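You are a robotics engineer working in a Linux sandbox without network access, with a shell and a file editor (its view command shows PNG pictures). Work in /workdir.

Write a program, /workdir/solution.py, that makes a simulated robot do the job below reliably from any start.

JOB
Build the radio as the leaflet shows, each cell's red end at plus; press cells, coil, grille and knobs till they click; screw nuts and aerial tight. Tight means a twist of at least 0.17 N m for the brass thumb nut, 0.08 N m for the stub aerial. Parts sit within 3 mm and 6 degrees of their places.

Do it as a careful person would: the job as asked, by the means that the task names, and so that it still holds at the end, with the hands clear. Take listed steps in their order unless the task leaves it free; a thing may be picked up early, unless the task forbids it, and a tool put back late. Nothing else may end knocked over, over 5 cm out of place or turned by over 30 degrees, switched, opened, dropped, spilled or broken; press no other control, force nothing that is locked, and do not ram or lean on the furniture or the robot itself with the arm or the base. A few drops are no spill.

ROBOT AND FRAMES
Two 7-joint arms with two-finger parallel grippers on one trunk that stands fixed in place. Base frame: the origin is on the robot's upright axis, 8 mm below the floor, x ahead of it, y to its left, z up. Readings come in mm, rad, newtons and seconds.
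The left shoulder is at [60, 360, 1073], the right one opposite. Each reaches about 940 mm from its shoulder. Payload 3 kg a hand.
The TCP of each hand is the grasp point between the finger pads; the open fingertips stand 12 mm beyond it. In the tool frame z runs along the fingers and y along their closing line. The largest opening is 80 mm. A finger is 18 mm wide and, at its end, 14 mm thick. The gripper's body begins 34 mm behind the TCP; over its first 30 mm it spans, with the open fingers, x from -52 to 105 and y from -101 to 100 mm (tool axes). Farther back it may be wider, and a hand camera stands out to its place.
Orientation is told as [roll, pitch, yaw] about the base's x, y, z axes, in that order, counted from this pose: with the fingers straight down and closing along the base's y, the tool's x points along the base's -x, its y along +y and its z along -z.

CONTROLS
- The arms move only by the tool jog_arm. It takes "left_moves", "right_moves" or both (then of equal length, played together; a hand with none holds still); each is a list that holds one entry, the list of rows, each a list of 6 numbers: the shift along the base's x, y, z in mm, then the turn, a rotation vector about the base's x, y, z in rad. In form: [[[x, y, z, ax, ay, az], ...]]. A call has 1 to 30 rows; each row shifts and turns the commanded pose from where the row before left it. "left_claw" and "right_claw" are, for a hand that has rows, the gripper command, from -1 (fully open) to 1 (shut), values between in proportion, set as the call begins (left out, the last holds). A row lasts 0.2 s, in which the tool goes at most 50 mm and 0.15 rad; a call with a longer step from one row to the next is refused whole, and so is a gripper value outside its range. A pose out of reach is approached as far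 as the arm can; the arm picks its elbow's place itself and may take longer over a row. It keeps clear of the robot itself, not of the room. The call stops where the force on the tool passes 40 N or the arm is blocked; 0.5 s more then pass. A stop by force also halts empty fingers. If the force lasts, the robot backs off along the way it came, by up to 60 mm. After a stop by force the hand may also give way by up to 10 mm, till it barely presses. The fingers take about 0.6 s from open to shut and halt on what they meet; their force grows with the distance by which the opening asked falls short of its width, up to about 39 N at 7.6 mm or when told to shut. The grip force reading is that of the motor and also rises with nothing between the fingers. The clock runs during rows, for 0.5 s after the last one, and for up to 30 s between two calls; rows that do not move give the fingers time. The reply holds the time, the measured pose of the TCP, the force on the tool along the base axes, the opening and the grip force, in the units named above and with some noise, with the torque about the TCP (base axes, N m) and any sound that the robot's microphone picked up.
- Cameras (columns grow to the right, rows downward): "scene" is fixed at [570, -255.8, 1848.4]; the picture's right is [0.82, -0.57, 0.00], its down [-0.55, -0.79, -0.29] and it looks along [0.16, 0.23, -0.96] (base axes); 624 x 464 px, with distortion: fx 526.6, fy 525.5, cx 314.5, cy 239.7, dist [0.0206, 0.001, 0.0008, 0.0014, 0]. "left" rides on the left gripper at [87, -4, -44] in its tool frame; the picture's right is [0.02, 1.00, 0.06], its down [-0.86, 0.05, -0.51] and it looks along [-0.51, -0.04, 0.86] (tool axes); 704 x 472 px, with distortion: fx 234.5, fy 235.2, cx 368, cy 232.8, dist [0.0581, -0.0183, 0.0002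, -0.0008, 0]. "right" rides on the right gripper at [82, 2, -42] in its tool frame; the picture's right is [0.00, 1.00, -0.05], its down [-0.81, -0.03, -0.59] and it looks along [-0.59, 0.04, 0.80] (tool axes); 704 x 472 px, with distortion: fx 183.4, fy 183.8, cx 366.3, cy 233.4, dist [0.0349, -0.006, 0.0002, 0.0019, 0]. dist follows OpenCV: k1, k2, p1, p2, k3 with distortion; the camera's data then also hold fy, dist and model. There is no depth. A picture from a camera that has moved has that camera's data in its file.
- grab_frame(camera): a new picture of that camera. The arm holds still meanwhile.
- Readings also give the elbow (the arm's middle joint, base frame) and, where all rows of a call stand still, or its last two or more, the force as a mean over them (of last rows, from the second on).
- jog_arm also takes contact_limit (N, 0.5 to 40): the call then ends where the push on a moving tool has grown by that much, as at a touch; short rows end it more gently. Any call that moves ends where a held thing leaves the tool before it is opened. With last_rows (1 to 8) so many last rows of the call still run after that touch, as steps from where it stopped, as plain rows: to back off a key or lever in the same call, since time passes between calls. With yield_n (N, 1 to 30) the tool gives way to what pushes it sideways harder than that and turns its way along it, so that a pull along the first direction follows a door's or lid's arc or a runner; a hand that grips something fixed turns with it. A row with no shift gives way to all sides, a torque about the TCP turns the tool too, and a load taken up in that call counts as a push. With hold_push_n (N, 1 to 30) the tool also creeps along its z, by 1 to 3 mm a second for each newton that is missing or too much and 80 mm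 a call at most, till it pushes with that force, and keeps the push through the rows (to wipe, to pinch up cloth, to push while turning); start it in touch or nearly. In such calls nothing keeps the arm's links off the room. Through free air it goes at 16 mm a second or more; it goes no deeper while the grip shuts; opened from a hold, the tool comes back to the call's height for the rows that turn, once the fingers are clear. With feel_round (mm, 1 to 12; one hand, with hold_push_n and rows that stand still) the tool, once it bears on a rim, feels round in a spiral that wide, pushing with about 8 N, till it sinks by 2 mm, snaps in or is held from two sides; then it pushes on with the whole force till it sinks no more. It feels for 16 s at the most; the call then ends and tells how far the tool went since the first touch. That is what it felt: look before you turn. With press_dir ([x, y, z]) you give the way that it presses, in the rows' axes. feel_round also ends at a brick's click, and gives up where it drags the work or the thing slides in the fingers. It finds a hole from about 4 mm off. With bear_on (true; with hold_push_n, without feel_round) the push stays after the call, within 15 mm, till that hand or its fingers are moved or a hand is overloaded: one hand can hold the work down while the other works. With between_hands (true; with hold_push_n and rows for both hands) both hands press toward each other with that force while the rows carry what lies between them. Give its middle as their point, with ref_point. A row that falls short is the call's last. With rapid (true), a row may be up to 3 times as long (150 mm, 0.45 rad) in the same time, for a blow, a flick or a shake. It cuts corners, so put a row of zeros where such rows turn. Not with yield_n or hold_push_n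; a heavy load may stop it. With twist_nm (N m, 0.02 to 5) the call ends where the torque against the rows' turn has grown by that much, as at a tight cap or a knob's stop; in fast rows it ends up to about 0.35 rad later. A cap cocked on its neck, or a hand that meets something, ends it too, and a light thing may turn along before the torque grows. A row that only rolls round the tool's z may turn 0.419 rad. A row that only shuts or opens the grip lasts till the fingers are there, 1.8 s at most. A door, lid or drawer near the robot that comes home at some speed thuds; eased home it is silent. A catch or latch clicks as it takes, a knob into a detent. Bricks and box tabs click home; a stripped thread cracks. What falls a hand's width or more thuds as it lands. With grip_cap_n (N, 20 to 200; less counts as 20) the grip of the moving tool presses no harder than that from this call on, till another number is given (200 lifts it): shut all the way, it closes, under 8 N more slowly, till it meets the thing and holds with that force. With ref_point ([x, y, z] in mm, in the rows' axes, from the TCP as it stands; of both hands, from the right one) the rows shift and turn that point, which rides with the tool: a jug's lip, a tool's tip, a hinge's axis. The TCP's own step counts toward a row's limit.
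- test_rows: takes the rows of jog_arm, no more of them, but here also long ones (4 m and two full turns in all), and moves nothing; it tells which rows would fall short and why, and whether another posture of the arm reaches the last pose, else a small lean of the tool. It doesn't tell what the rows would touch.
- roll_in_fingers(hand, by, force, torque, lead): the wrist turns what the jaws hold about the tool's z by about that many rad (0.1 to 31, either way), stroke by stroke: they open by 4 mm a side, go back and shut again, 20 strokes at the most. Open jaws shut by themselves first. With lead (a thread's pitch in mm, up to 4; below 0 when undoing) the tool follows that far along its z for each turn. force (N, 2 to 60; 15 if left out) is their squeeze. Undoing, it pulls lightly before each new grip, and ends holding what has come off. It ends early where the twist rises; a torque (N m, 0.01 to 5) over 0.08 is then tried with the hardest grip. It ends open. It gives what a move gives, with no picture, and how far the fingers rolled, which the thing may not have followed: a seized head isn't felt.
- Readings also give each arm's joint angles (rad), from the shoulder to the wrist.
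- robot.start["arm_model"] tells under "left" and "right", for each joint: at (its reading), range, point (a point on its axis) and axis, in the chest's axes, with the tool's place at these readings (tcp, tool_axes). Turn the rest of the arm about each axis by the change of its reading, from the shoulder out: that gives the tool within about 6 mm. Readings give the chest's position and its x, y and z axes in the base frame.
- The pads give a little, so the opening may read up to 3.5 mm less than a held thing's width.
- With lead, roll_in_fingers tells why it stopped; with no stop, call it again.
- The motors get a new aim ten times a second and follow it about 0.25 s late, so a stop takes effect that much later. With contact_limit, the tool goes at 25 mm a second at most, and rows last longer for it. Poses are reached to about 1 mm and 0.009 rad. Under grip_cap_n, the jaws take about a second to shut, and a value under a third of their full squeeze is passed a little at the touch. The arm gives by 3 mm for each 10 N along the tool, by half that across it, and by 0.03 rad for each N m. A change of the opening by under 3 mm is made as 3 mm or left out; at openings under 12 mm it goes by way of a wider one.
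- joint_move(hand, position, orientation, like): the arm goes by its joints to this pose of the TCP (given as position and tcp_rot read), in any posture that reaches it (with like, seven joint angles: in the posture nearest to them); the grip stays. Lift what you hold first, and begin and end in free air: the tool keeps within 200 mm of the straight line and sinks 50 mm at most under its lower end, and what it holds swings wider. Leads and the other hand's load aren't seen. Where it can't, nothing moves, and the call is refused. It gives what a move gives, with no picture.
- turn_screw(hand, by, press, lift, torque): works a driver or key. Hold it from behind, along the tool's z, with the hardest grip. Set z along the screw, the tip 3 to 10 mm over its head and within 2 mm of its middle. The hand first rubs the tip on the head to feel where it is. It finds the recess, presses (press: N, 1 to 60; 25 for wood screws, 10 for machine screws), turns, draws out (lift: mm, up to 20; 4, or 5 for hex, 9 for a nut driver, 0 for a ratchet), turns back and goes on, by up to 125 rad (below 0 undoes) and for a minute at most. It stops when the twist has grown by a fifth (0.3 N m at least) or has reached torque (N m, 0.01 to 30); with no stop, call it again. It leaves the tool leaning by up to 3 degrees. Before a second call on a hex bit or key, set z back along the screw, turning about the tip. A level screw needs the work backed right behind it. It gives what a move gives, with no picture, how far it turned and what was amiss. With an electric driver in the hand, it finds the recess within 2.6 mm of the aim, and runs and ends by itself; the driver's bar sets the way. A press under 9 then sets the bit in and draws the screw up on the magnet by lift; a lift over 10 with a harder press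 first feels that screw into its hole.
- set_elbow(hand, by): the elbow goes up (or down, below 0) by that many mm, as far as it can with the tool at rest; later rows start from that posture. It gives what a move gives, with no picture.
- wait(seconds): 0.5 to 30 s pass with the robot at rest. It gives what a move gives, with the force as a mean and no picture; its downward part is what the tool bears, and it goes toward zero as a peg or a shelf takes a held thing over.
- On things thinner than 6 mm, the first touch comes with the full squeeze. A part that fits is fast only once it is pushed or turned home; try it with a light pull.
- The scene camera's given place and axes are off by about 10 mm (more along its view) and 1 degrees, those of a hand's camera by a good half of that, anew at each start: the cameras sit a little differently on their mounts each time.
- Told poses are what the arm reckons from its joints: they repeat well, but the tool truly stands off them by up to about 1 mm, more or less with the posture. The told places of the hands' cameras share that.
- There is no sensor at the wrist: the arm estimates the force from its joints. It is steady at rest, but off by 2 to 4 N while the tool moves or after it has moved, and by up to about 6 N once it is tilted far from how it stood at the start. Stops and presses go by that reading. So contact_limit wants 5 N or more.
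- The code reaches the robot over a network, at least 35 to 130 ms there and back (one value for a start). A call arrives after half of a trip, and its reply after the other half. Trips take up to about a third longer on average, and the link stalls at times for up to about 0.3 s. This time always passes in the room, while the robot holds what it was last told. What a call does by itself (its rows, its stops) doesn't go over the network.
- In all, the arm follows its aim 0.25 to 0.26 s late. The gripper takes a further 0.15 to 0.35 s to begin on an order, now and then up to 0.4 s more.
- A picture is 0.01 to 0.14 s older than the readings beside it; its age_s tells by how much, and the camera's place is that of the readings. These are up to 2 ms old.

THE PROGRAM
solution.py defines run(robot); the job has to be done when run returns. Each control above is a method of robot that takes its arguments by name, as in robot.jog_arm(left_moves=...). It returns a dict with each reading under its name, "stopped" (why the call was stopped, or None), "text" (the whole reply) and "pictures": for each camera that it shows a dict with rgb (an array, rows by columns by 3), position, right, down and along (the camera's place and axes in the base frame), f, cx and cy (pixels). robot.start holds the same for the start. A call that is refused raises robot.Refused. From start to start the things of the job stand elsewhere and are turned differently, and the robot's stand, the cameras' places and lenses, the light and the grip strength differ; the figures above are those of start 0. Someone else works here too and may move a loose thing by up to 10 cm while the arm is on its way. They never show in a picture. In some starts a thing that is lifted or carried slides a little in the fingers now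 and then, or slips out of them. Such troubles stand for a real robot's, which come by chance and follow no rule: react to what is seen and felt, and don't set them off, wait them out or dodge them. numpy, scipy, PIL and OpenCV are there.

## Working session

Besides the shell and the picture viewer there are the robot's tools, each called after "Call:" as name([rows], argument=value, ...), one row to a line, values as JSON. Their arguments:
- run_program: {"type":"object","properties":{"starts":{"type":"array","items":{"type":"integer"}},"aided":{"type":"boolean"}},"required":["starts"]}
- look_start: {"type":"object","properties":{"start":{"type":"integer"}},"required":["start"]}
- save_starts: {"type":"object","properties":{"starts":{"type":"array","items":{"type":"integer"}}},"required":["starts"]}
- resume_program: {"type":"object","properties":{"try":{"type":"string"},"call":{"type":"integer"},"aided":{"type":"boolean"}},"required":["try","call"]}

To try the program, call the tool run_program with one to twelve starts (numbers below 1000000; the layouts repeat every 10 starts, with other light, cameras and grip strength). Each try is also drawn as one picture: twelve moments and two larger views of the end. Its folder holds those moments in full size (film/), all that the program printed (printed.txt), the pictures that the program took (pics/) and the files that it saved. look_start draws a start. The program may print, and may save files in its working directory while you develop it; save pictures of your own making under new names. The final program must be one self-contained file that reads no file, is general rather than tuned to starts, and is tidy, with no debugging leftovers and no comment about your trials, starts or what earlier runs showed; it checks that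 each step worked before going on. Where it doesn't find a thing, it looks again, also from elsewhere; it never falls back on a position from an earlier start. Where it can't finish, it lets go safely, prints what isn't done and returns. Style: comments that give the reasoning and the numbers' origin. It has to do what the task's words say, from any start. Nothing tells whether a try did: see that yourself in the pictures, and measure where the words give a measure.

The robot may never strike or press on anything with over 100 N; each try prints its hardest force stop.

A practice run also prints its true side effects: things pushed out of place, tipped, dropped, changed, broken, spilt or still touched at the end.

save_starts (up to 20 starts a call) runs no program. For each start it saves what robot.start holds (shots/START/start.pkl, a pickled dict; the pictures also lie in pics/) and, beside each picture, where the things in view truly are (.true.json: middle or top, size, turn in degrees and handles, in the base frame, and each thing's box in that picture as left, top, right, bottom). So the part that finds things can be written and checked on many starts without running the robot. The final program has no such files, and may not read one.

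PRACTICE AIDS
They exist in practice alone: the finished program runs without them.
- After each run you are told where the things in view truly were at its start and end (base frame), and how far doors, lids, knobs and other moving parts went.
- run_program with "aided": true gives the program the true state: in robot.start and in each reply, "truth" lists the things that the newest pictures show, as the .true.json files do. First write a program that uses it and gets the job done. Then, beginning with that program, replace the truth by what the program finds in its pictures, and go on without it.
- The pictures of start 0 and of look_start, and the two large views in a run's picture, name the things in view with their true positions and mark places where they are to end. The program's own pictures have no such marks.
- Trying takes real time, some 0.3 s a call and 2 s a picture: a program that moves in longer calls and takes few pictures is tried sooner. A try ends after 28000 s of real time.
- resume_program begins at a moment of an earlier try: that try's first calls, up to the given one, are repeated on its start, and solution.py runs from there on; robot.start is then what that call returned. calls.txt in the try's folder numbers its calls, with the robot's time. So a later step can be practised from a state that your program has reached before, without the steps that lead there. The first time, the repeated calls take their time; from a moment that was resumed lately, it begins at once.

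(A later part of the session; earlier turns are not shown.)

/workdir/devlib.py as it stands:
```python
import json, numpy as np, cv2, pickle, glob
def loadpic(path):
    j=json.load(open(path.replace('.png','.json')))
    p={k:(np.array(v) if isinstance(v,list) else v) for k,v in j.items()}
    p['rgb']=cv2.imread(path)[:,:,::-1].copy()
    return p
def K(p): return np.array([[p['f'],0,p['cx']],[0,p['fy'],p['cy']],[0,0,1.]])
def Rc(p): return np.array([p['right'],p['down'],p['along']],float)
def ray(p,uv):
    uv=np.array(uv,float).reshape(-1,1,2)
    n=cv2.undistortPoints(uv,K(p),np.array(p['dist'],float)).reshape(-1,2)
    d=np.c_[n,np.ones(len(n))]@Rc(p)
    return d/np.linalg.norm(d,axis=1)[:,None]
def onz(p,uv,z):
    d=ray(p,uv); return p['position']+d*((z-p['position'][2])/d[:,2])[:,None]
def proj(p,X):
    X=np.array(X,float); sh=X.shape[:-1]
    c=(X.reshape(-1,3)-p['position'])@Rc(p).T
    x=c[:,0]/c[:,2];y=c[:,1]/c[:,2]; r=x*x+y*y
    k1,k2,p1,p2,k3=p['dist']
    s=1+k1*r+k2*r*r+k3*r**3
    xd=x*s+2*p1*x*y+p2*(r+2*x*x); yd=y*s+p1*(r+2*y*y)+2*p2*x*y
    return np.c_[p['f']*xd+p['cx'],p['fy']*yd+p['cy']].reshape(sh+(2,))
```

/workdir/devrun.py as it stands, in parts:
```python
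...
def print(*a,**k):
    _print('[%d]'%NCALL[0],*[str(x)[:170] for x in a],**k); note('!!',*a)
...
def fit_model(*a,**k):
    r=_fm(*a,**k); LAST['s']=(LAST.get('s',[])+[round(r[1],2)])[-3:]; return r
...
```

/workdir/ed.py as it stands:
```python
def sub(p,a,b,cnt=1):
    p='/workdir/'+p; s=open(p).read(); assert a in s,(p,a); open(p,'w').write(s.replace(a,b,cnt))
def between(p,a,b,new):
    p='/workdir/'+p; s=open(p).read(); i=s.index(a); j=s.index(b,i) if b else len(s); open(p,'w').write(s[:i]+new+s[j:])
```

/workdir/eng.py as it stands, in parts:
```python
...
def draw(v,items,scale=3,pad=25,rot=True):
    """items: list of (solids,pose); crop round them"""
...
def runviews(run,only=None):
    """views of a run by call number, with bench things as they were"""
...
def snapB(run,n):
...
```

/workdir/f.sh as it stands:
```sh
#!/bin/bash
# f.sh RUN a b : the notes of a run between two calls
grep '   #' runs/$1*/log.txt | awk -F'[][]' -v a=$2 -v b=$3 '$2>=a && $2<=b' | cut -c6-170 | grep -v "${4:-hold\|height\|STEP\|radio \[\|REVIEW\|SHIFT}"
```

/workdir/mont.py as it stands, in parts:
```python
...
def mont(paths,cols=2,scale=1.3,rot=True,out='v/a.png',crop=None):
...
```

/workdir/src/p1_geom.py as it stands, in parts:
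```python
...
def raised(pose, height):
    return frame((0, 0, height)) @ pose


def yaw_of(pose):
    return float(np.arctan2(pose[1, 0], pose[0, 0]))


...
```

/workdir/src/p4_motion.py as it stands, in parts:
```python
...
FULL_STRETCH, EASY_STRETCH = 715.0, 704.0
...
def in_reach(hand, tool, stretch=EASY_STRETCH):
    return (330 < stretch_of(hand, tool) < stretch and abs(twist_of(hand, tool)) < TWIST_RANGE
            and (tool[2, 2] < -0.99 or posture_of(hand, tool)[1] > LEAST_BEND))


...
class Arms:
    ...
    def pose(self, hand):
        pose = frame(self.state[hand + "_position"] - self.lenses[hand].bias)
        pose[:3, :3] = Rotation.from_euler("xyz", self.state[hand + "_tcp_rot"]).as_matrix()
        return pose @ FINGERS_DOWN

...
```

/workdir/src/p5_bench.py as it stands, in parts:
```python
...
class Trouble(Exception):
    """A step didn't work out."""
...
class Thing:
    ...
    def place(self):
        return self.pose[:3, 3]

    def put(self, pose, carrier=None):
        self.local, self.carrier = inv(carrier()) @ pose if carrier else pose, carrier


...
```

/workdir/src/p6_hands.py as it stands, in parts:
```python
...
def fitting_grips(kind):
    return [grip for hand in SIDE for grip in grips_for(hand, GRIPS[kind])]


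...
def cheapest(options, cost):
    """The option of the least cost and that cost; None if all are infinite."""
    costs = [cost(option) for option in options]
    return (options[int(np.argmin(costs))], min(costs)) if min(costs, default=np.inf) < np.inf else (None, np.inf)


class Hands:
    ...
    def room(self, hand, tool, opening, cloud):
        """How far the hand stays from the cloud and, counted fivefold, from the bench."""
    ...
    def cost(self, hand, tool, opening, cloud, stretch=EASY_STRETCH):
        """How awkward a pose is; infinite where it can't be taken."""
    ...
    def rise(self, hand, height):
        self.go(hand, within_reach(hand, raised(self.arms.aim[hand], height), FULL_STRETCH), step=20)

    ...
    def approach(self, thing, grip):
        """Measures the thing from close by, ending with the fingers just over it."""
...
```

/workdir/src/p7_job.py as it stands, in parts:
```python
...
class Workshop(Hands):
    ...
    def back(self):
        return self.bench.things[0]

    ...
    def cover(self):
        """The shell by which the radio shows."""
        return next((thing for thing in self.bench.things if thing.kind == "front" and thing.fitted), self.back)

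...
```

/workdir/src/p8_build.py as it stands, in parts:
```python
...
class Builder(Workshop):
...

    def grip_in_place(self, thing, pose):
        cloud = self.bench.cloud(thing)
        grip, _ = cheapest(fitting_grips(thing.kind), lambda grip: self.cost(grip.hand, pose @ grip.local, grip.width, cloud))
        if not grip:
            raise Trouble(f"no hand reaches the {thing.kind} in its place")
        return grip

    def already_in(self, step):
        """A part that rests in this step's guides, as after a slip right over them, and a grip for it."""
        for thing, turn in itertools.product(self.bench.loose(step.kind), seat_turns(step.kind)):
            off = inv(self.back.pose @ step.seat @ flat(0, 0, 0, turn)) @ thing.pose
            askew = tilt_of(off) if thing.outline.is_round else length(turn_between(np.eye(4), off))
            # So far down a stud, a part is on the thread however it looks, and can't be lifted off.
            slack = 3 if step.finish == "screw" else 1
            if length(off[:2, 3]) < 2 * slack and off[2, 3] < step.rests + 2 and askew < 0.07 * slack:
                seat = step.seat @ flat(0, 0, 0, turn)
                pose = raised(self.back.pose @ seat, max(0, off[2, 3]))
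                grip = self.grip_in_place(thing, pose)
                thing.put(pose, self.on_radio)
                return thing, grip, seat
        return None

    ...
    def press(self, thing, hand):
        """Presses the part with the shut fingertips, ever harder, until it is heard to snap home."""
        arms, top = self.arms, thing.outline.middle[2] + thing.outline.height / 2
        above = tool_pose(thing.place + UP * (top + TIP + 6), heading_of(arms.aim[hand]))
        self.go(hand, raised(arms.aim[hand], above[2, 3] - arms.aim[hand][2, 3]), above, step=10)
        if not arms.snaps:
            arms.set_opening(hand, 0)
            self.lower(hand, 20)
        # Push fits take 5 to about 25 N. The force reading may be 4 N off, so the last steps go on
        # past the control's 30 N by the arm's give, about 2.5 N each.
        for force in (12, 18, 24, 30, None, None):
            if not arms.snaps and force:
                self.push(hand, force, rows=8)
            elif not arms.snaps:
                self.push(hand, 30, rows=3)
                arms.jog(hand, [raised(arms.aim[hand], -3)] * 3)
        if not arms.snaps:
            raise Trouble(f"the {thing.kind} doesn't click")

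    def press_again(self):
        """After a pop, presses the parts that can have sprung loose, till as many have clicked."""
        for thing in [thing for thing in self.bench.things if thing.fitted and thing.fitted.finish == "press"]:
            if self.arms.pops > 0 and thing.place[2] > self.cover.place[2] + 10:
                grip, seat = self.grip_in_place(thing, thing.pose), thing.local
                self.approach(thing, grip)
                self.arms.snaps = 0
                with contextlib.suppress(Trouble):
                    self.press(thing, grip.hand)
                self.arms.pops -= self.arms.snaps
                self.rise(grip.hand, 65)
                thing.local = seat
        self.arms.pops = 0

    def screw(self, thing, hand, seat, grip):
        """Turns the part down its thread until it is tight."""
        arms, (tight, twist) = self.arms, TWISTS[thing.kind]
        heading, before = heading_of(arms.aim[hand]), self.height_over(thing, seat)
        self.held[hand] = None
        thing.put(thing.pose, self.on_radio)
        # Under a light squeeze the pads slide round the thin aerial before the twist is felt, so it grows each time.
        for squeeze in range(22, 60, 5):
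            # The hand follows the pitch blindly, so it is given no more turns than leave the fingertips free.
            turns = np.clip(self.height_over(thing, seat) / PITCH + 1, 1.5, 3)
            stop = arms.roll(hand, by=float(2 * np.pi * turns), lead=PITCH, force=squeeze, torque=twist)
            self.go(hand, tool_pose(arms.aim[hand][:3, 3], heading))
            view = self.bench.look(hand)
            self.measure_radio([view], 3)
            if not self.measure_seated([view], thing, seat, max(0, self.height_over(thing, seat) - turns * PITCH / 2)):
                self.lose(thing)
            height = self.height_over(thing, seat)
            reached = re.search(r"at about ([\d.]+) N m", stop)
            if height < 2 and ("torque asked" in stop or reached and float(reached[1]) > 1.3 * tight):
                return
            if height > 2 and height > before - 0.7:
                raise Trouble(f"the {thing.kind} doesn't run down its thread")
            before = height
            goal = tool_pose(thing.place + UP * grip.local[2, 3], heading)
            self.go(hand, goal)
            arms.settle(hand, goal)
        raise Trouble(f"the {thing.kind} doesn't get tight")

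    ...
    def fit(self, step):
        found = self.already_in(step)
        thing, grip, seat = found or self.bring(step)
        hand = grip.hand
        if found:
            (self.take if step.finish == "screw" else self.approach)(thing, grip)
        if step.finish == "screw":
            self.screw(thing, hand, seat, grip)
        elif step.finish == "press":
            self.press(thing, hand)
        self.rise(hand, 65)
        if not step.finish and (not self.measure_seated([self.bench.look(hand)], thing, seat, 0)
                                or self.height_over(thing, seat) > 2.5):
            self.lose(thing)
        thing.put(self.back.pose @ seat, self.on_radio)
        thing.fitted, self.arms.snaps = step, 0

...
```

```bash
cd /workdir && cat src/p5_bench.py && cat eng.py && ls runs/040_start1405/*.pkl | tail -3; ls runs/040_start1405/snap*
```

```text
# ---------------------------------------------------------------- what lies on the bench

KIT = ["back", "front", "coil", "cell", "cell", "choke", "speaker", "blue board", "green board",
       "nut", "nut", "grille", "red knob", "white knob", "aerial"]
WORK_AREA = np.array([(440, -520), (1040, 460)])  # all that the arms can get at
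USUAL_LEVEL = 731.0  # only a first guess at the bench's height, good to about 10 mm
# True parts fit with a quality of 0.4 to 0.9, in the hand's shadow with as little as 0.25; an empty
# place gives less than 0.15. A front shell that was moved lengthwise still shows half its edges.
SURE, BEYOND_DOUBT, STILL_THERE, FRONT_THERE = 0.33, 0.45, 0.2, 0.55


class Trouble(Exception):
    """A step didn't work out."""


def clearance(solids, pose, points, cap=20.0):
    """How far these solids stay from the points, up to cap."""
    reach = max(length(solid.middle) + solid.radius for solid in solids) + cap
    local, least = apply(inv(pose), points[np.abs(points - pose[:3, 3]).max(1) < reach]), cap
    for solid in solids:
        near = local[np.sum((local - solid.middle) ** 2, 1) < (solid.radius + least) ** 2]
        if len(near):
            least = min(least, solid.distance(near).min())
    return least


def gap(kind, pose, points):
    """How far the points lie from a part's outline, seen from above."""
    outline = OUTLINES[kind]
    local = np.abs(apply(inv(flat(*pose[:3, 3], yaw_of(pose))), points)[:, :2])
    if outline.is_round:
        return length(local) - outline.size[0]
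    return length(np.maximum(local - outline.size, 0)) + np.minimum((local - outline.size).max(1), 0)


def footprint(kind, pose):
    """Points along a part's outline."""
    return apply(pose, OUTLINES[kind].rim(0, 8)[0])


def closed(mask, width):
    """The mask with the gaps under this many cells wide filled in."""
    padded = np.pad(mask, width).astype(np.uint8)
    return cv2.morphologyEx(padded, cv2.MORPH_CLOSE, np.ones((width, width)))[width:-width, width:-width] > 0


def nearest_views(views, kind, pose, key=None):
    """The three nearest of the views in which nothing hides the middle of the part's top."""
    top = np.array([[*apply(pose, OUTLINES[kind].middle)[:2], heights_of(kind, pose).max()]])
    return sorted((view for view in views if view.sees(top, key)[0]),
                  key=lambda view: length(view.camera[:3, 3] - top[0]))[:3]


class Thing:
    """A part of the kit. It lies on the bench, or rides on a hand or on the back shell."""

    def __init__(self, kind, pose):
        self.kind, self.solids, self.outline = kind, MODELS[kind], OUTLINES[kind]
        self.local, self.carrier = pose, None
        self.fitted = None  # the step that it has been used for

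    @property
    def pose(self):
        return self.carrier() @ self.local if self.carrier else self.local

    @property
    def place(self):
        return self.pose[:3, 3]

    def put(self, pose, carrier=None):
        self.local, self.carrier = inv(carrier()) @ pose if carrier else pose, carrier


class Bench:
    """Keeps track of the things by the hands' cameras."""

    def __init__(self, arms):
        self.arms, self.things, self.level = arms, [], USUAL_LEVEL
        self.ground, self.bare, self.clutter = None, None, np.zeros((0, 3))
        self.last_seen = {}  # for each kind, where such a part went missing
        self.searched = collections.defaultdict(list)  # and where else it has been looked for since
        self.strictness = collections.defaultdict(lambda: 1.0)  # and which share of the usual quality is asked of it

    def loose(self, kind):
        return [thing for thing in self.things if thing.kind == kind and not thing.fitted]

    def is_tumbled(self, thing):
        """Whether the thing lies otherwise than upright on the bench."""
        return tilt_of(thing.pose) > 0.08 or thing.place[2] - REST.get(thing.kind, 0) > self.level + 3

    def strike_off(self, thing, shift=0):
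        self.things.remove(thing)
        self.last_seen[thing.kind] = np.r_[(thing.place + shift)[:2], self.level]

    def found_again(self, thing):
        """A thing that turns up just where it was missed shows poorly there, so less is asked of it next time."""
        self.searched[thing.kind].clear()
        if thing.kind in self.last_seen:
            unmoved = length((thing.place - self.last_seen.pop(thing.kind))[:2]) < 3
            self.strictness[thing.kind] = max(0.5, 0.7 * self.strictness[thing.kind]) if unmoved else 1.0

    def cloud(self, *but):
        """Points on all the things."""
        return np.vstack([np.zeros((0, 3))] + [apply(thing.pose, skin_of(thing.kind))
                                               for thing in self.things if thing not in but])

    def look(self, hand):
        return self.furnish([self.arms.look(hand)])[0]

    def furnish(self, views):
        """Tells the views what stands in the way."""
        for view in views:
            view.others = [(thing, thing.solids, thing.pose) for thing in self.things]
        return views

    def learn_colour(self, views):
        """The bench fills most of the work area, so the median there is its colour."""
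        points = np.array([(x, y, self.level) for x in range(570, 930, 6) for y in range(-380, 380, 6)])
        views[0].lens.bench_colour = np.median(np.vstack(
            [view.sample(view.project(points[view.sees(points)])) for view in views]), 0)

    def search(self, views, kinds, area=WORK_AREA):
        """Looks for a part for each entry of kinds where no known thing lies. Returns what it found."""
        found, grounds = [], {step: Ground(views, *area, self.level, step) for step in (3, 8)}
        for kind in sorted(set(kinds)):
            ground = grounds[8 if OUTLINES[kind].radius > 100 else 3]
            free = np.ones(ground.points.shape[:2], bool)
            for thing in self.things:
                if not thing.carrier:
                    free &= gap(thing.kind, thing.pose, ground.points.reshape(-1, 3)).reshape(free.shape) > 3
            for pose in ground.likely_poses(kind, kinds.count(kind) + 3, free):
                for _ in range(2):  # colours tell the turn only roughly, so a second fit starts from the first
                    pose, quality = examine(nearest_views(views, kind, pose), kind, pose, ground.step + 2, flips=True)
                    found.append((kind, pose, quality))
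        wanted, taken = list(kinds), []
        for kind, pose, quality in sorted(found, key=lambda entry: -entry[2]):
            apart = all(gap(thing.kind, thing.pose, pose[None, :3, 3])[0] > 3 for thing in taken)
            if quality > SURE and kind in wanted and apart:
                wanted.remove(kind)
                taken.append(Thing(kind, pose))
        return taken

    def refit(self, views, thing, reach):
        """Measures a thing again where it should be. Returns whether it is there."""
        if self.is_tumbled(thing):
            pose, quality = examine_tumbled(views, thing.kind, thing.pose, 0, thing)
        else:
            pose, quality = examine(views, thing.kind, thing.pose, reach, thing)
        there = quality > (FRONT_THERE if thing.kind == "front" else STILL_THERE) * self.strictness[thing.kind]
        if there:
            thing.put(pose, thing.carrier)
        return there

    def check_side(self, views, thing):
        """Checks that a squat part on the bench, which can rest on its head too, lies the way up that was thought."""
        def judged(pose):
            turn = 1e-6 if thing.outline.is_round else 0.1
            pose, support = fit_model(views, thing.solids, pose, (4, 4, 0, 0), (4, 4, 0.1, turn), thing)
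            return pose, support * colour_fit(views, thing.kind, pose, thing)

        on_bench = heights_of(thing.kind, thing.pose).min() < self.level + 3
        if thing.kind in SQUAT and on_bench and abs(thing.pose[2, 2]) > 0.99:
            upright = flat(*thing.place[:2], self.level, yaw_of(thing.pose))
            fits = [judged(upright), judged(upright @ frame(UP * thing.outline.height, (np.pi, 0, 0)))]
            (_, quality), (other, rival) = fits if thing.pose[2, 2] > 0 else fits[::-1]
            if rival > max(0.45, quality + 0.1):  # the true side fits better by 0.15 or more
                thing.put(other)
                raise Trouble(f"the {thing.kind} lies the other way up")

    def best_tumbled(self, views, kind, poses):
        """The best fit from any of these poses, or from their look-alikes, and its quality."""
        def judged(pose, reach):
            pose, quality = examine_tumbled(views, kind, pose, reach)
            skin = apply(pose, skin_of(kind))
            footing = min([skin[:, 2].min() - self.level] + [clearance(thing.solids, thing.pose, skin) for thing in self.things])
            # A part rests on something. Fitted the wrong way up, it floats or sinks in by 3 mm or more;
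            # no hollow that the models leave out is deeper than 7 mm.
            likely = np.interp(footing, (-10, -7, -3.5, -1.7, 1.7, 3.5, 20), (0, 0.65, 0.65, 1, 1, 0.65, 0.3))
            is_twin = any(thing.kind == kind and length(skin.mean(0) - apply(thing.pose, skin_of(kind)).mean(0)) < 9
                          for thing in self.things)
            return pose, 0 if is_twin else quality * likely * (1 - 0.02 * tilt_of(pose))

        def best(starts):
            return max((judged(pose, 5) for pose in starts), key=lambda fit: fit[1])[0]

        middle = frame(OUTLINES[kind].middle)
        pose = best(poses) @ middle
        turns = np.vstack([np.zeros(3), np.pi * np.eye(3), np.pi / 2 * UP])
        return judged(best([pose @ frame(turn=turn) @ inv(middle) for turn in turns]), 2)

    def review(self, views):
        """Strikes off the loose things that the views don't show in their places, and finds what is missing.

        Returns the things newly found.
        """
        for thing in [thing for thing in self.things if not thing.carrier and thing.kind != "back"]:
            near = nearest_views(self.furnish(views), thing.kind, thing.pose, thing)
            if near and not self.refit(near, thing, 4):
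                self.strike_off(thing)
        known = len(self.things)
        # The front shell comes first, since it hides much and small parts could be taken for its holes.
        for kinds in (KIT[1:2], KIT[2:]):
            wanted = [kind for kind in self.missing() if kind in kinds]
            if wanted:
                self.things += self.search(self.furnish(views), wanted)
        return self.things[known:]

    def stray_patches(self, views, kind, count):
        """Yields new places where most of a part's colours show that no known thing accounts for."""
        points = self.ground.points.reshape(-1, 3)
        score = np.max([np.mean([paint_votes(view, kind, points + UP * height) == 3 for view in self.furnish(views)], 0)
                        for height in (10, 30, 55, 60 + OUTLINES[kind].height / 2)], (0, 1)) ** 2
        blur = functools.partial(cv2.GaussianBlur, score.reshape(self.bare.shape), (0, 0))
        width = OUTLINES[kind].radius / self.ground.step / 2
        score = (blur(width) - blur(3 * width) + 0.01).ravel() * self.over_bench(points)
        if kind in self.last_seen:  # it seldom gets far
            score /= 1 + (length(points - self.last_seen[kind]) / 170) ** 3
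        for _ in range(count):
            for place in self.searched[kind]:
                score[length(points - place) < 70] = -1
            self.searched[kind].append(points[score.argmax()])
            yield self.searched[kind][-1]

    def missing(self):
        return list((collections.Counter(KIT) - collections.Counter(thing.kind for thing in self.things)).elements())

    def map_ground(self, views):
        """Notes where the bench is bare, and where other things (the leaflet, tools) stand."""
        ground = self.ground = Ground(views, *WORK_AREA, self.level, 5)
        points, shape = ground.points.reshape(-1, 3), ground.points.shape[:2]
        bare = ground.share("bench", 0) > 0.3
        for thing in self.things:
            # A part also hides a strip of the bench beside it.
            bare |= gap(thing.kind, thing.pose, points).reshape(shape) < (28 if thing.kind == "front" else 12)
        # Floor and leaflet have the colour of the bench's scuffs, but no bench all round them.
        bare |= closed(bare, 15) & (ground.share("bench", 0) + ground.share("scuff", 0) > 0.3)
        bare = cv2.medianBlur(bare.astype(np.uint8), 3)
        # Specks on the floor or the next table aren't bench: that is the one large patch.
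        _, patches, stats, _ = cv2.connectedComponentsWithStats(bare, connectivity=4)
        self.bare = patches == 1 + stats[1:, cv2.CC_STAT_AREA].argmax()
        # What lies behind the bench's front edge and isn't bare is taken to rise as steeply as
        # the leaflet, which leans back by 20 degrees.
        covered = np.maximum.accumulate(self.bare, 0) & ~self.bare
        depth = cv2.distanceTransform(covered.astype(np.uint8), cv2.DIST_L2, 3) * ground.step
        self.clutter = ground.points[covered] + np.outer(np.minimum(20 + 2.7 * depth[covered], 250), UP)

    def over_bench(self, points):
        """Whether points lie over the bench; a missing part may have left a gap of up to 95 mm in the map."""
        return self.bare_round(points, 19) > 0

    def bare_round(self, points, gaps=1):
        """How far the bare bench reaches round each point, over gaps of so many cells."""
        bare = np.pad(closed(self.bare, gaps), 1).astype(np.uint8)
        depth = cv2.distanceTransform(bare, cv2.DIST_L2, 3) * self.ground.step
        cells = np.round((points[:, :2] - WORK_AREA[0]) / self.ground.step).astype(int) + 1
        return depth[tuple(np.clip(cells, 0, np.array(depth.shape) - 1).T)]
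import glob,json,os,copy
_src=''.join(open(f).read() for f in sorted(glob.glob('/workdir/src/p[1-9]*.py')))
exec(compile(_src,'src','exec'))
import devlib
R0=np.diag([-1.,1,-1])
@functools.cache
def told_mount(start,h):
    import pickle
    d=pickle.load(open(f'/workdir/shots/{start}/start.pkl','rb'))
    T=frame(d[h+'_position']);T[:3,:3]=Rotation.from_euler('xyz',d[h+'_tcp_rot']).as_matrix()@R0
    return View(d['pictures'][h],Lens(),T,80).on_tool
def loadview(path,start,mounts,opening=80):
    h=path[:-4].split('_')[-1]; p=devlib.loadpic(path)
    v=View(p,mounts[h],np.eye(4),opening); v.hand=h; v.tool=v.on_tool@inv(told_mount(start,h)); v.on_tool=told_mount(start,h); v.name=path.split('/')[-1][:-4]; return v
def draw(v,items,scale=3,pad=25,rot=True):
    """items: list of (solids,pose); crop round them"""
    v=copy.copy(v); v.others=[o for o in v.others if not any(np.allclose(o[2],p) for _,p in items)]
    px=[Outline(v,s,p).pixels(inv(v.camera)@p) for s,p in items]; A=np.vstack(px)
    if not len(A): A=np.array([[300,200],[400,300.]])
    lo=np.maximum(A.min(0)-pad,0).astype(int);hi=np.minimum(A.max(0)+pad,v.shape).astype(int)
    im=np.clip(v.image[lo[1]:hi[1],lo[0]:hi[0],::-1]*1.25,0,255).astype(np.uint8)
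    if scale>20: scale=scale/max(hi-lo)
    im=cv2.resize(im,None,fx=scale,fy=scale,interpolation=cv2.INTER_CUBIC)
    for q in np.vstack(px):
        c=((q-lo+.5)*scale-.5); cv2.circle(im,tuple((c*16).astype(int)),12,(0,255,255),-1,cv2.LINE_AA,4)
    return cv2.rotate(im,cv2.ROTATE_180) if rot else im
def runviews(run,only=None):
    """views of a run by call number, with bench things as they were"""
    import pickle
    d=glob.glob(f'/workdir/runs/{run}*')[0]; P=[p for p in sorted(glob.glob(d+'/pics/*.png'),key=lambda p:int(p.split('/')[-1].split('_')[0])) if not p.split('/')[-1].startswith('000_')]
    K=sorted(glob.glob(d+'/view*.pkl')); P=P[len(P)-len(K):]; out={}
    for p,k in zip(P,K):
        n=int(k[-8:-4])
        if only is not None and n not in only: continue
        m=pickle.load(open(k,'rb')); L=Lens(); L.mount=m['mount']; L.bench_colour=m['colour']; L.bias=m.get('bias',np.zeros(3))
        v=View(devlib.loadpic(p),L,m['tool'],m['opening']); v.hand=m['hand']; v.level=m['level']; v.path=p
        v.things=[]
        for kind,pose,f,held in m['things']:
            t=Thing(kind,pose); t.fitted=f; t.held=held; v.things.append(t)
        v.others=[(t,t.solids,t.pose) for t in v.things]; out[n]=v
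    return out
class _FakeRobot:
    start={h+k:v for h in SIDE for k,v in (('_position',[450,470*SIDE[h],1020]),('_tcp_rot',[0,0,0]),('_opening',80))}
def snapB(run,n):
    import pickle
    d=pickle.load(open(glob.glob(f'/workdir/runs/{run}*/snap{n:04d}.pkl')[0],'rb')); B=Builder(_FakeRobot()); b=B.bench
    B.arms.aim=d['aim']; b.level=d['level']; b.clutter=d['clutter']; b.bare=d['bare']; b.ground=Ground([],*WORK_AREA,b.level,5)
    for k,p,f in d['things']:
        t=Thing(k,p); b.things.append(t)
        if f and k!='back': t.fitted=Step(*f); t.put(p,lambda: b.things[0].pose)
    B.todo=[Step(*s) for s in d['todo']]; B.home=d.get('home',{})
    return B
runs/040_start1405/view0924.pkl
runs/040_start1405/view0928.pkl
runs/040_start1405/view0931.pkl
runs/040_start1405/snap0285.pkl
runs/040_start1405/snap0323.pkl
runs/040_start1405/snap0361.pkl
runs/040_start1405/snap0442.pkl
```

```bash
cd /workdir && cat > t.py <<'E'
from eng import *
B=snapB('040',442)
for t in B.bench.things:
    if t.fitted:
        print(t.kind,t.place.round(1),yaw_of(t.pose))
        cloud=B.bench.cloud(t)
        for g in fitting_grips(t.kind):
            print(g.hand,[ (round(B.cost(g.hand,raised(t.pose,l)@g.local,g.width,cloud),1),round(B.room(g.hand,raised(t.pose,l)@g.local,g.width,cloud),2)) for l in (0,1.5,3,6.6)],in_reach(g.hand,t.pose@g.local))
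E
timeout 100 python3 -u t.py; cat chk.py; ./f.sh 040 285 490 "hold\|height\|STEP"
```

```text
cell [733.4 -45.3 746.5] -0.8770855646266352
left [(inf, np.float64(1.99)), (inf, np.float64(2.31)), (inf, np.float64(3.11)), (inf, np.float64(6.2))] False
left [(inf, np.float64(1.99)), (inf, np.float64(2.31)), (inf, np.float64(3.11)), (inf, np.float64(6.2))] False
right [(np.float64(5.3), np.float64(1.99)), (np.float64(4.7), np.float64(2.31)), (np.float64(3.8), np.float64(3.11)), (np.float64(2.2), np.float64(6.2))] True
right [(np.float64(4.9), np.float64(1.99)), (np.float64(4.4), np.float64(2.31)), (np.float64(3.4), np.float64(3.11)), (np.float64(1.9), np.float64(6.2))] True
coil [686.4  22.3 745.4] -0.8770855646266352
left [(inf, np.float64(-0.9)), (np.float64(10.9), np.float64(0.6)), (np.float64(4.6), np.float64(2.1)), (np.float64(2.7), np.float64(3.98))] True
left [(inf, np.float64(-0.9)), (inf, np.float64(0.6)), (inf, np.float64(2.1)), (inf, np.float64(3.98))] False
right [(inf, np.float64(-0.9)), (np.float64(11.4), np.float64(0.6)), (np.float64(5.1), np.float64(2.1)), (np.float64(3.2), np.float64(3.98))] True
right [(inf, np.float64(-0.9)), (np.float64(11.0), np.float64(0.6)), (np.float64(4.7), np.float64(2.1)), (np.float64(2.8), np.float64(3.98))] True
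from eng import *; from mont import mont; import sys
ims=[]
for d in sorted(glob.glob(f'runs/{sys.argv[1]}*')):
    run=d.split('/')[1]; L=open(d+'/log.txt').read()
    m=re.findall(r'# \[(\d+)\] take front',L)
    stops=[]; 
    for part in re.split(r'STEP ',L)[1:]:
        k=part.split(' cpu')[0]
        if k in('nut','aerial'):
            r=re.findall(r'rolled: ([\d.]+)(.*)',part)
            stops.append(k[0]+':'+'+'.join('%.0f%s'%(float(a),'T' if 'torque asked' in b else 'S'+b.split('about ')[1][:4] if 'about' in b else '?' if 'stopped' in b else '') for a,b in r))
        elif k in ('coil','cell','grille','red knob','white knob'): stops.append(k[:2]+str(len(re.findall('heard:.*(snap|click)',part))))
    print(run,' '.join(stops),set(re.findall(r'heard: ([^|\n]*)',L)))
    if m:
        ns=[int(k[-8:-4]) for k in sorted(glob.glob(d+'/view*.pkl'))]; n=max(k for k in ns if k<=int(m[-1]))
        v=runviews(run,[n])[n]; b=v.things[0]
        g=np.stack(np.meshgrid(np.arange(-135,135,.7),np.arange(85,-85,-.7),[20]),-1)[:,:,0]
        im=np.clip(v.sample(v.project(apply(b.pose,g)))[...,::-1]*1.4,0,255).astype(np.uint8).copy()
        cv2.putText(im,run[9:],(3,16),0,.6,(0,255,255),2); ims.append(im)
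mont(ims,3,1,rot=False)
[285] SHIFT cell [694.0, -27.0, 741.0]
[285] take cell right [694.0, -27.0, 741.0] lean -0.0 -0.02 [16.0, -0.3, 10.0]
[289] refit cell [0.6, 0.2, -0.1] 0.21 at [694.6, -27.1, 740.8] tilt 0.02
[292] refit cell [0.5, 0.1, 0.2] 0.21 at [695.0, -27.0, 741.0] tilt 0.03
[292] refit cell [-0.1, 0.3, -0.2] 0.21 at [695.0, -26.6, 740.7] tilt 0.03
[302] !! Trying again: the radio comes along with the cell.
[323] radio [0.5, 0.7, 0.2] 0.72
[323] refit cell [-0.0, 0.0, 0.2] 0.24 at [695.0, -26.5, 742.3] tilt 0.04
[323] REVIEW missing [] new []
[323] SHIFT cell [695.0, -27.0, 742.0]
[323] take cell left [695.0, -27.0, 742.0] lean -0.6 -0.56 [-24.2, -0.7, 10.0]
[328] refit cell [0.7, -0.2, -0.1] 0.15 at [695.7, -26.7, 742.1] tilt 0.04
[328] !! Trying again: the cell isn't where it was.
[349] radio [0.1, -0.1, -0.3] 0.76
[349] REVIEW missing ['cell'] new []
[361] FIND cell [695.0, -27.0, 726.0] True 0.75 at [688.4, -19.5, 738.2] tilt 0.0
[361] SHIFT cell [688.0, -19.0, 738.0]
[361] take cell left [688.0, -19.0, 738.0] lean -0.0 -0.0 [15.7, 0.4, 7.0]
[366] refit cell [-0.0, 0.3, -0.2] 0.79 at [688.3, -19.2, 738.0] tilt 0.01
[369] refit cell [-0.1, 0.4, -0.1] 0.77 at [688.2, -18.8, 737.9] tilt 0.01
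[369] refit cell [0.2, -0.5, -0.3] 0.77 at [688.4, -19.3, 737.6] tilt 0.02
[377] took 34.24028960685507 16.7
[397] FIND cell [659.0, 197.0, 726.0] True 0.68 at [655.6, 214.4, 734.4] tilt 0.0
[397] shifted to [659.0, 197.0, 734.0]
[397] take cell left [656.0, 214.0, 734.0] lean -0.0 -0.0 [0.0, 0.0, 5.5]
[401] refit cell [0.1, 0.7, 0.1] 0.79
[404] refit cell [0.9, 1.5, 0.8] 0.72
[404] refit cell [-0.5, -1.2, -0.3] 0.75
[409] took 17.3 16.5
[414] !! Trying again: the radio isn't where it was.
[442] radio [0.0, -0.0, -0.0] 0.72
[442] REVIEW missing [] new []
[442] take cell left [656.0, 216.0, 733.0] lean -0.0 -0.0 [0.0, 0.0, 5.5]
[447] refit cell [-0.5, 0.8, 0.1] 0.8
[450] refit cell [0.2, 0.1, 0.4] 0.7
[450] refit cell [0.1, 0.2, 0.1] 0.76
[454] took 17.3 16.5
[459] radio [-0.2, -0.1, -0.2] 0.83
[462] INSERTED cell calls 8
[473] refit cell [0.8, -0.6, -0.3] 0.74 at [734.0, -45.9, 745.9] tilt 0.0
[476] refit cell [1.3, -1.5, 1.5] 0.73 at [735.3, -47.4, 747.4] tilt 0.01
[476] refit cell [-0.5, 0.5, -0.4] 0.7 at [734.8, -46.9, 747.0] tilt 0.01
[488] !! Trying again: no hand reaches the coil in its place.
```

```bash
cd /workdir && cat > ins1.py <<'E'
from eng import *; import sys
for d in sorted(sum((glob.glob(f'runs/{r}*') for r in sys.argv[1:]),[])):
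    run=d.split('/')[1]; L=open(d+'/log.txt').read()
    m=re.findall(r'# \[(\d+)\] take front',L)
    if not m: continue
    ns=[int(k[-8:-4]) for k in sorted(glob.glob(d+'/view*.pkl'))]; n=[k for k in ns if k<=int(m[0])][-2:]
    try: V=list(runviews(run,n).values())
    except Exception as e: print(run,'no pics'); continue
    if len(V)<2: continue
    T=V[1].things
    for v in V: v.others=[(t,t.solids,t.pose) for t in T]
    out=[]
    for t in T:
        if t.fitted and t.kind in('coil','cell'):
            p,s=fit_model(V,t.solids,t.pose,(0,0,4),(.5,.5,4,.01),t)
            out.append('%s %.2f %.1f'%(t.kind,s,p[2,3]-t.pose[2,3]))
    print(run,out)
E
timeout 550 python3 -u ins1.py 028 038
```

```text
028_start1200 ['coil 0.65 -0.4', 'cell 0.82 -0.5', 'cell 0.86 -0.7']
028_start1201 ['coil 0.76 0.2', 'cell 0.89 -0.4', 'cell 0.91 -0.0']
028_start1202 ['coil 0.75 0.4', 'cell 0.92 0.1', 'cell 0.87 0.4']
028_start1203 ['cell 0.89 -0.2', 'cell 0.87 0.2', 'coil 0.66 0.3']
028_start1204 ['coil 0.63 1.4', 'cell 0.79 -0.2', 'cell 0.81 -0.3']
028_start1205 ['cell 0.86 0.3', 'cell 0.89 0.1', 'coil 0.72 0.8']
028_start1206 ['cell 0.83 0.2', 'coil 0.65 2.2', 'cell 0.84 -0.1']
028_start1207 ['cell 0.80 0.1', 'cell 0.80 -0.2', 'coil 0.65 0.4']
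028_start1208 ['cell 0.89 -0.6', 'cell 0.85 -0.3', 'coil 0.66 0.1']
028_start1209 ['cell 0.89 -0.2', 'cell 0.88 -0.1', 'coil 0.67 0.2']
028_start1216 ['coil 0.69 0.3', 'cell 0.81 -0.1', 'cell 0.79 0.2']
028_start1219 ['coil 0.57 -0.6', 'cell 0.87 -0.7', 'cell 0.87 -1.0']
038_start1400 ['cell 0.83 -0.3', 'cell 0.87 -0.4', 'coil 0.68 0.3']
038_start1401 ['coil 0.71 -0.4', 'cell 0.88 -0.6', 'cell 0.90 -0.7']
038_start1402 ['cell 0.89 -0.0', 'coil 0.52 4.0', 'cell 0.88 -0.2']
038_start1403 ['cell 0.89 -0.4', 'coil 0.52 5.3', 'cell 0.85 -0.3']
038_start1404 ['cell 0.82 -0.2', 'coil 0.69 0.1', 'cell 0.83 -0.6']
038_start1406 ['coil 0.42 4.2', 'cell 0.78 -0.4', 'cell 0.76 -0.1']
038_start1407 ['coil 0.72 0.7', 'cell 0.82 -0.3', 'cell 0.85 -0.4']
038_start1408 ['cell 0.72 0.1', 'cell 0.78 -0.2', 'coil 0.68 0.8']
038_start1409 ['coil 0.62 3.0', 'cell 0.88 0.0', 'cell 0.83 0.4']
```

```bash
cd /workdir && cat show.py | head -30; grep -n "coil" src/p2_models.py; for s in 1402 1403 1406 1409 1401; do echo == $s; grep '   #' runs/038_start$s/log.txt | grep -n "coil\|take front" | cut -c1-150 | tail -12; done
```

```text
from eng import *; from mont import mont; import sys
def show(run,ns,kinds=None,size=640,cols=3,raw=False,pad=25):
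    V=runviews(run); ims=[]
    for n in ns:
        k=min(V,key=lambda m:abs(m-n)); v=V[k]
        if raw or not v.things: im=cv2.rotate(cv2.imread(v.path),cv2.ROTATE_180); im=cv2.resize(im,None,fx=size/704,fy=size/704,interpolation=cv2.INTER_CUBIC)
        else: im=draw(v,[(t.solids,t.pose) for t in v.things if (t.kind in kinds if kinds else t.held or t.fitted or t.kind=='back')],size,pad)
        cv2.putText(im,str(k),(3,16),0,.6,(0,255,255),2); ims.append(im)
    mont(ims,cols,1,rot=False)
if __name__=='__main__':
    a=sys.argv; o=dict(x.split('=') for x in a[2:] if '=' in x)
    show(a[1],[int(x) for x in a[2:] if '=' not in x],o['k'].split(',') if 'k' in o else None,int(o.get('s',640)),int(o.get('c',3)),'raw' in o,int(o.get('p',25)))
5:# in the middle of its underside (cell and coil: on the axis). The shells' x runs along the
6:# long side from the speaker to the choke, their y toward the coil.
57:    "coil": [rod(-19, 19, 15.5, "copper", "s"), rod(-26, -19, 10, None, "sf"), rod(19, 26, 10, None, "st")],
72:REST = {"coil": 7.5, "cell": 8.5}  # the two rods, and the height of their axes over the bench
78:    "coil": box(0, 0, 52, 15.5, -7.5, 7.5), "cell": box(0, 0, 65, 18, -8.5, 8.5), "choke": box(0, 0, 28, 24, 0, 26),
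== 1402
30:   # [137] refit coil [-0.1, -0.1, 0.1] 0.74 at [663.0, 67.7, 749.0] tilt 0.0
31:   # [140] refit coil [0.0, -0.0, 0.3] 0.74 at [663.0, 67.7, 749.3] tilt 0.0
32:   # [140] refit coil [-0.2, -0.0, 0.1] 0.78 at [662.8, 67.6, 749.4] tilt 0.0
37:   # [157] take coil left [616.0, 181.0, 745.0] lean -0.0 -0.0 [0.0, 0.0, 6.5]
38:   # [163] refit coil [-2.6, -0.4, -0.0] 0.77
39:   # [166] refit coil [-0.4, -0.1, 0.4] 0.76
40:   # [166] refit coil [0.1, 0.3, 0.2] 0.71
44:   # [181] height coil [0.7, -0.1, 1.2]
45:   # [181] INSERTED coil calls 11
196:   # [636] take front right [803.0, -291.0, 738.0] lean -0.0 -0.0 [0.0, 20.0, 42.0]
207:   # [686] take front right [664.0, -41.0, 772.0] lean 0.06 -0.0 [-0.4, 20.0, 45.0]
223:   # [712] take front right [803.0, -291.0, 737.0] lean -0.0 -0.0 [0.0, 20.0, 42.0]
== 1403
24:   # [118] SHIFT coil [693.0, 215.0, 744.0]
25:   # [118] take coil left [693.0, 215.0, 744.0] lean -0.0 -0.0 [16.0, 0.0, 7.0]
26:   # [122] refit coil [-0.0, 0.0, -0.1] 0.74
27:   # [125] refit coil [0.3, 0.1, 0.1] 0.81
28:   # [125] refit coil [-0.2, -0.1, -0.2] 0.79
32:   # [139] take coil left [674.0, 330.0, 744.0] lean -0.0 -0.0 [0.0, 0.0, 6.5]
33:   # [143] refit coil [0.1, 0.5, -0.0] 0.78
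34:   # [146] refit coil [0.2, -0.0, -0.2] 0.76
35:   # [146] refit coil [-0.2, -0.2, -0.2] 0.79
39:   # [160] height coil [0.3, 0.7, 1.2]
40:   # [160] INSERTED coil calls 9
217:   # [768] take front right [809.0, -266.0, 736.0] lean -0.0 -0.0 [0.0, 20.0, 42.0]
== 1406
3:   # [47] REVIEW missing [] new [('front', 768, -267), ('nut', 572, -69), ('white knob', 637, -212), ('red knob', 525, 32), ('coil', 553, 246), ('ce
5:   # [47] STEP coil cpu 11
6:   # [47] take coil left [553.0, 246.0, 743.0] lean -0.0 -0.0 [0.0, 0.0, 6.5]
7:   # [51] refit coil [0.2, 0.2, -0.0] 0.74
8:   # [54] refit coil [0.2, -0.3, 0.2] 0.53
9:   # [54] refit coil [-0.1, 0.3, 0.2] 0.65
13:   # [73] height coil [-0.9, -0.2, 1.5]
14:   # [73] INSERTED coil calls 13
128:   # [397] take front right [769.0, -268.0, 736.0] lean -0.0 -0.0 [0.0, 20.0, 42.0]
== 1409
12:   # [70] refit coil [-0.1, 0.2, 0.0] 0.77
13:   # [73] refit coil [-0.0, 0.1, 0.4] 0.74
14:   # [73] refit coil [-0.2, -0.0, 0.1] 0.76
18:   # [86] take coil left [585.0, 120.0, 745.0] lean -0.0 -0.0 [0.0, 0.0, 6.5]
19:   # [90] refit coil [0.4, 0.3, -0.1] 0.81
20:   # [93] refit coil [-0.0, -0.2, 0.1] 0.77
21:   # [93] refit coil [-0.0, 0.1, 0.1] 0.8
25:   # [105] height coil [0.2, -0.8, 0.6]
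26:   # [105] INSERTED coil calls 8
157:   # [488] take front right [803.0, -248.0, 737.0] lean -0.0 -0.0 [0.0, 20.0, 42.0]
169:   # [565] take front right [713.0, 23.0, 772.0] lean 0.05 -0.0 [-0.4, 20.0, 45.0]
185:   # [593] take front right [804.0, -248.0, 737.0] lean -0.0 -0.0 [0.0, 20.0, 42.0]
== 1401
3:   # [48] REVIEW missing [] new [('front', 866, -260), ('white knob', 641, -248), ('red knob', 647, 232), ('cell', 668, 302), ('nut', 580, 284), ('n
9:   # [64] STEP coil cpu 12
10:   # [64] take coil left [596.0, -108.0, 740.0] lean -0.0 -0.0 [0.0, 0.0, 6.5]
11:   # [68] refit coil [0.1, 0.4, -0.1] 0.74
12:   # [71] refit coil [-0.3, -0.6, -0.2] 0.81
13:   # [71] refit coil [0.1, 0.2, 0.1] 0.81
17:   # [87] height coil [-0.4, -0.4, 1.4]
18:   # [87] INSERTED coil calls 10
165:   # [581] take front right [801.0, -270.0, 733.0] lean -0.0 -0.0 [0.0, 20.0, 42.0]
```

```bash
cd /workdir && cat > t.py <<'E'
from eng import *; from mont import mont
ims=[]
for run,m in (('038_start1402',636),('038_start1403',768),('038_start1406',397),('038_start1401',581)):
    d='runs/'+run
    ns=[int(k[-8:-4]) for k in sorted(glob.glob(d+'/view*.pkl'))]; n=[k for k in ns if k<=m][-2:]
    for k,v in runviews(run,n).items():
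        im=draw(v,[(t.solids,t.pose) for t in v.things if t.kind=='coil'],400,18); cv2.putText(im,run[9:]+' '+str(k),(3,16),0,.6,(0,255,255),2); ims.append(im)
mont(ims,4,1,rot=False)
E
timeout 200 python3 -u t.py
```

```text
(no output)
```

View /workdir/v/a.png

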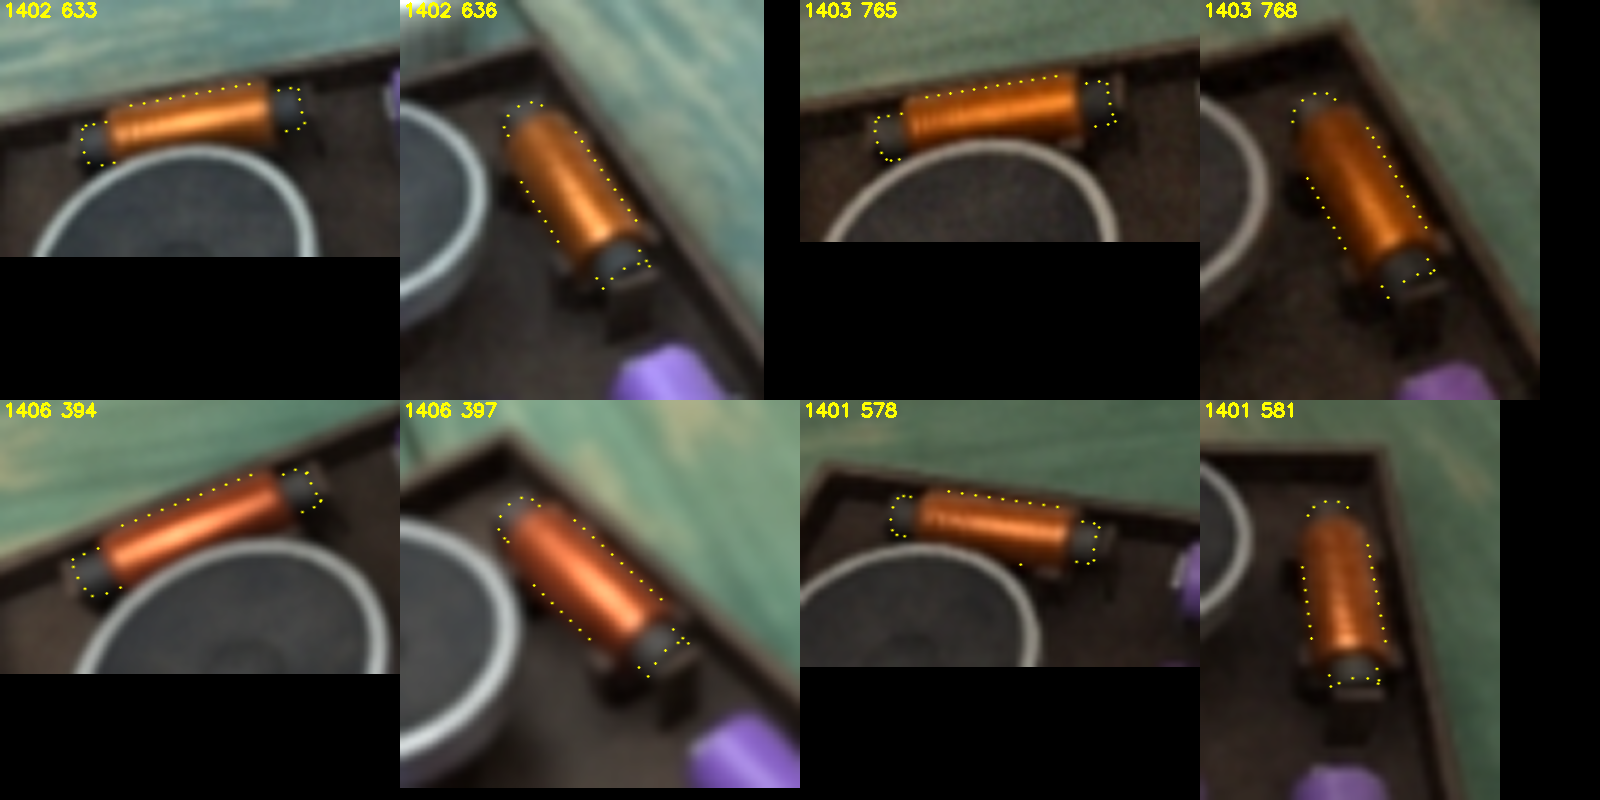

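```bash
cd /workdir && cat > t2.py <<'E'
from ed import *
sub('p8_build.py','''    def grip_in_place(self, thing, pose):
        cloud = self.bench.cloud(thing)
        grip, _ = cheapest(fitting_grips(thing.kind), lambda grip: self.cost(grip.hand, pose @ grip.local, grip.width, cloud))
        if not grip:
            raise Trouble(f"no hand reaches the {thing.kind} in its place")
        return grip
''','''    def grip_in_place(self, thing, pose):
        cloud = self.bench.cloud(thing)
        return cheapest(fitting_grips(thing.kind), lambda grip: self.cost(
            grip.hand, pose @ grip.local, grip.width, cloud, FULL_STRETCH))[0]
''')
sub('p8_build.py','''                pose = raised(self.back.pose @ seat, max(0, off[2, 3]))
                grip = self.grip_in_place(thing, pose)
                thing.put(pose, self.on_radio)
                return thing, grip, seat
''','''                grip = self.grip_in_place(thing, raised(self.back.pose @ seat, step.rests))
                if not grip:
                    raise Trouble(f"no hand reaches the {thing.kind} in its place")
                thing.put(raised(self.back.pose @ seat, max(0, off[2, 3])), self.on_radio)
                return thing, grip, seat
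''')
sub('p8_build.py','''        """Presses the part with the shut fingertips, ever harder, until it is heard to snap home."""''','''        """Presses the part with the shut fingertips, ever harder. Returns whether it was heard to snap home."""''')
sub('p8_build.py','''        if not arms.snaps:
            raise Trouble(f"the {thing.kind} doesn't click")

''','''        return arms.snaps > 0

''')
between('p8_build.py','    def press_again(self):','    def screw(','''    def press_again(self):
        """After a pop, presses the parts in the open that can have sprung loose, till as many have clicked."""
        for thing in [thing for thing in self.bench.things if thing.fitted and thing.fitted.finish == "press"]:
            in_doubt = self.arms.pops > 0 and thing.place[2] > self.cover.place[2] + 10
            grip = in_doubt and self.grip_in_place(thing, raised(thing.pose, thing.fitted.rests))
            if grip:
                seat = thing.local
                self.approach(thing, grip)
                self.arms.snaps = 0
                self.arms.pops -= self.press(thing, grip.hand)
                self.rise(grip.hand, 65)
                thing.local = seat
        self.arms.snaps, self.arms.pops = 0, 0

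''')
sub('p8_build.py','''        elif step.finish == "press":
            self.press(thing, hand)
''','''        elif step.finish == "press" and not self.press(thing, hand):
            raise Trouble(f"the {thing.kind} doesn't click")
''')
E
cat ed.py; python3 t2.py; sed -n '/def press_again/,/def screw/p' src/p8_build.py
```

```text
def sub(p,a,b,cnt=1):
    p='/workdir/'+p; s=open(p).read(); assert a in s,(p,a); open(p,'w').write(s.replace(a,b,cnt))
def between(p,a,b,new):
    p='/workdir/'+p; s=open(p).read(); i=s.index(a); j=s.index(b,i) if b else len(s); open(p,'w').write(s[:i]+new+s[j:])
    def press_again(self):
        """After a pop, presses the parts that can have sprung loose, till as many have clicked."""
        for thing in [thing for thing in self.bench.things if thing.fitted and thing.fitted.finish == "press"]:
            if self.arms.pops > 0 and thing.place[2] > self.cover.place[2] + 10:
                grip, seat = self.grip_in_place(thing, thing.pose), thing.local
                self.approach(thing, grip)
                self.arms.snaps = 0
                with contextlib.suppress(Trouble):
                    self.press(thing, grip.hand)
                self.arms.pops -= self.arms.snaps
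                self.rise(grip.hand, 65)
                thing.local = seat
        self.arms.pops = 0

    def screw(self, thing, hand, seat, grip):Traceback (most recent call last):
  File "/workdir/t2.py", line 2, in <module>
    sub('p8_build.py','''    def grip_in_place(self, thing, pose):
    ~~~^^^^^^^^^^^^^^^^^^^^^^^^^^^^^^^^^^^^^^^^^^^^^^^^^^^^^^^^^^^
            cloud = self.bench.cloud(thing)
            ^^^^^^^^^^^^^^^^^^^^^^^^^^^^^^^
    ...<7 lines>...
                grip.hand, pose @ grip.local, grip.width, cloud, FULL_STRETCH))[0]
                ^^^^^^^^^^^^^^^^^^^^^^^^^^^^^^^^^^^^^^^^^^^^^^^^^^^^^^^^^^^^^^^^^^
    ''')
    ^^^^
  File "/workdir/ed.py", line 2, in sub
    p='/workdir/'+p; s=open(p).read(); assert a in s,(p,a); open(p,'w').write(s.replace(a,b,cnt))
                       ~~~~^^^
FileNotFoundError: [Errno 2] No such file or directory: '/workdir/p8_build.py'
```

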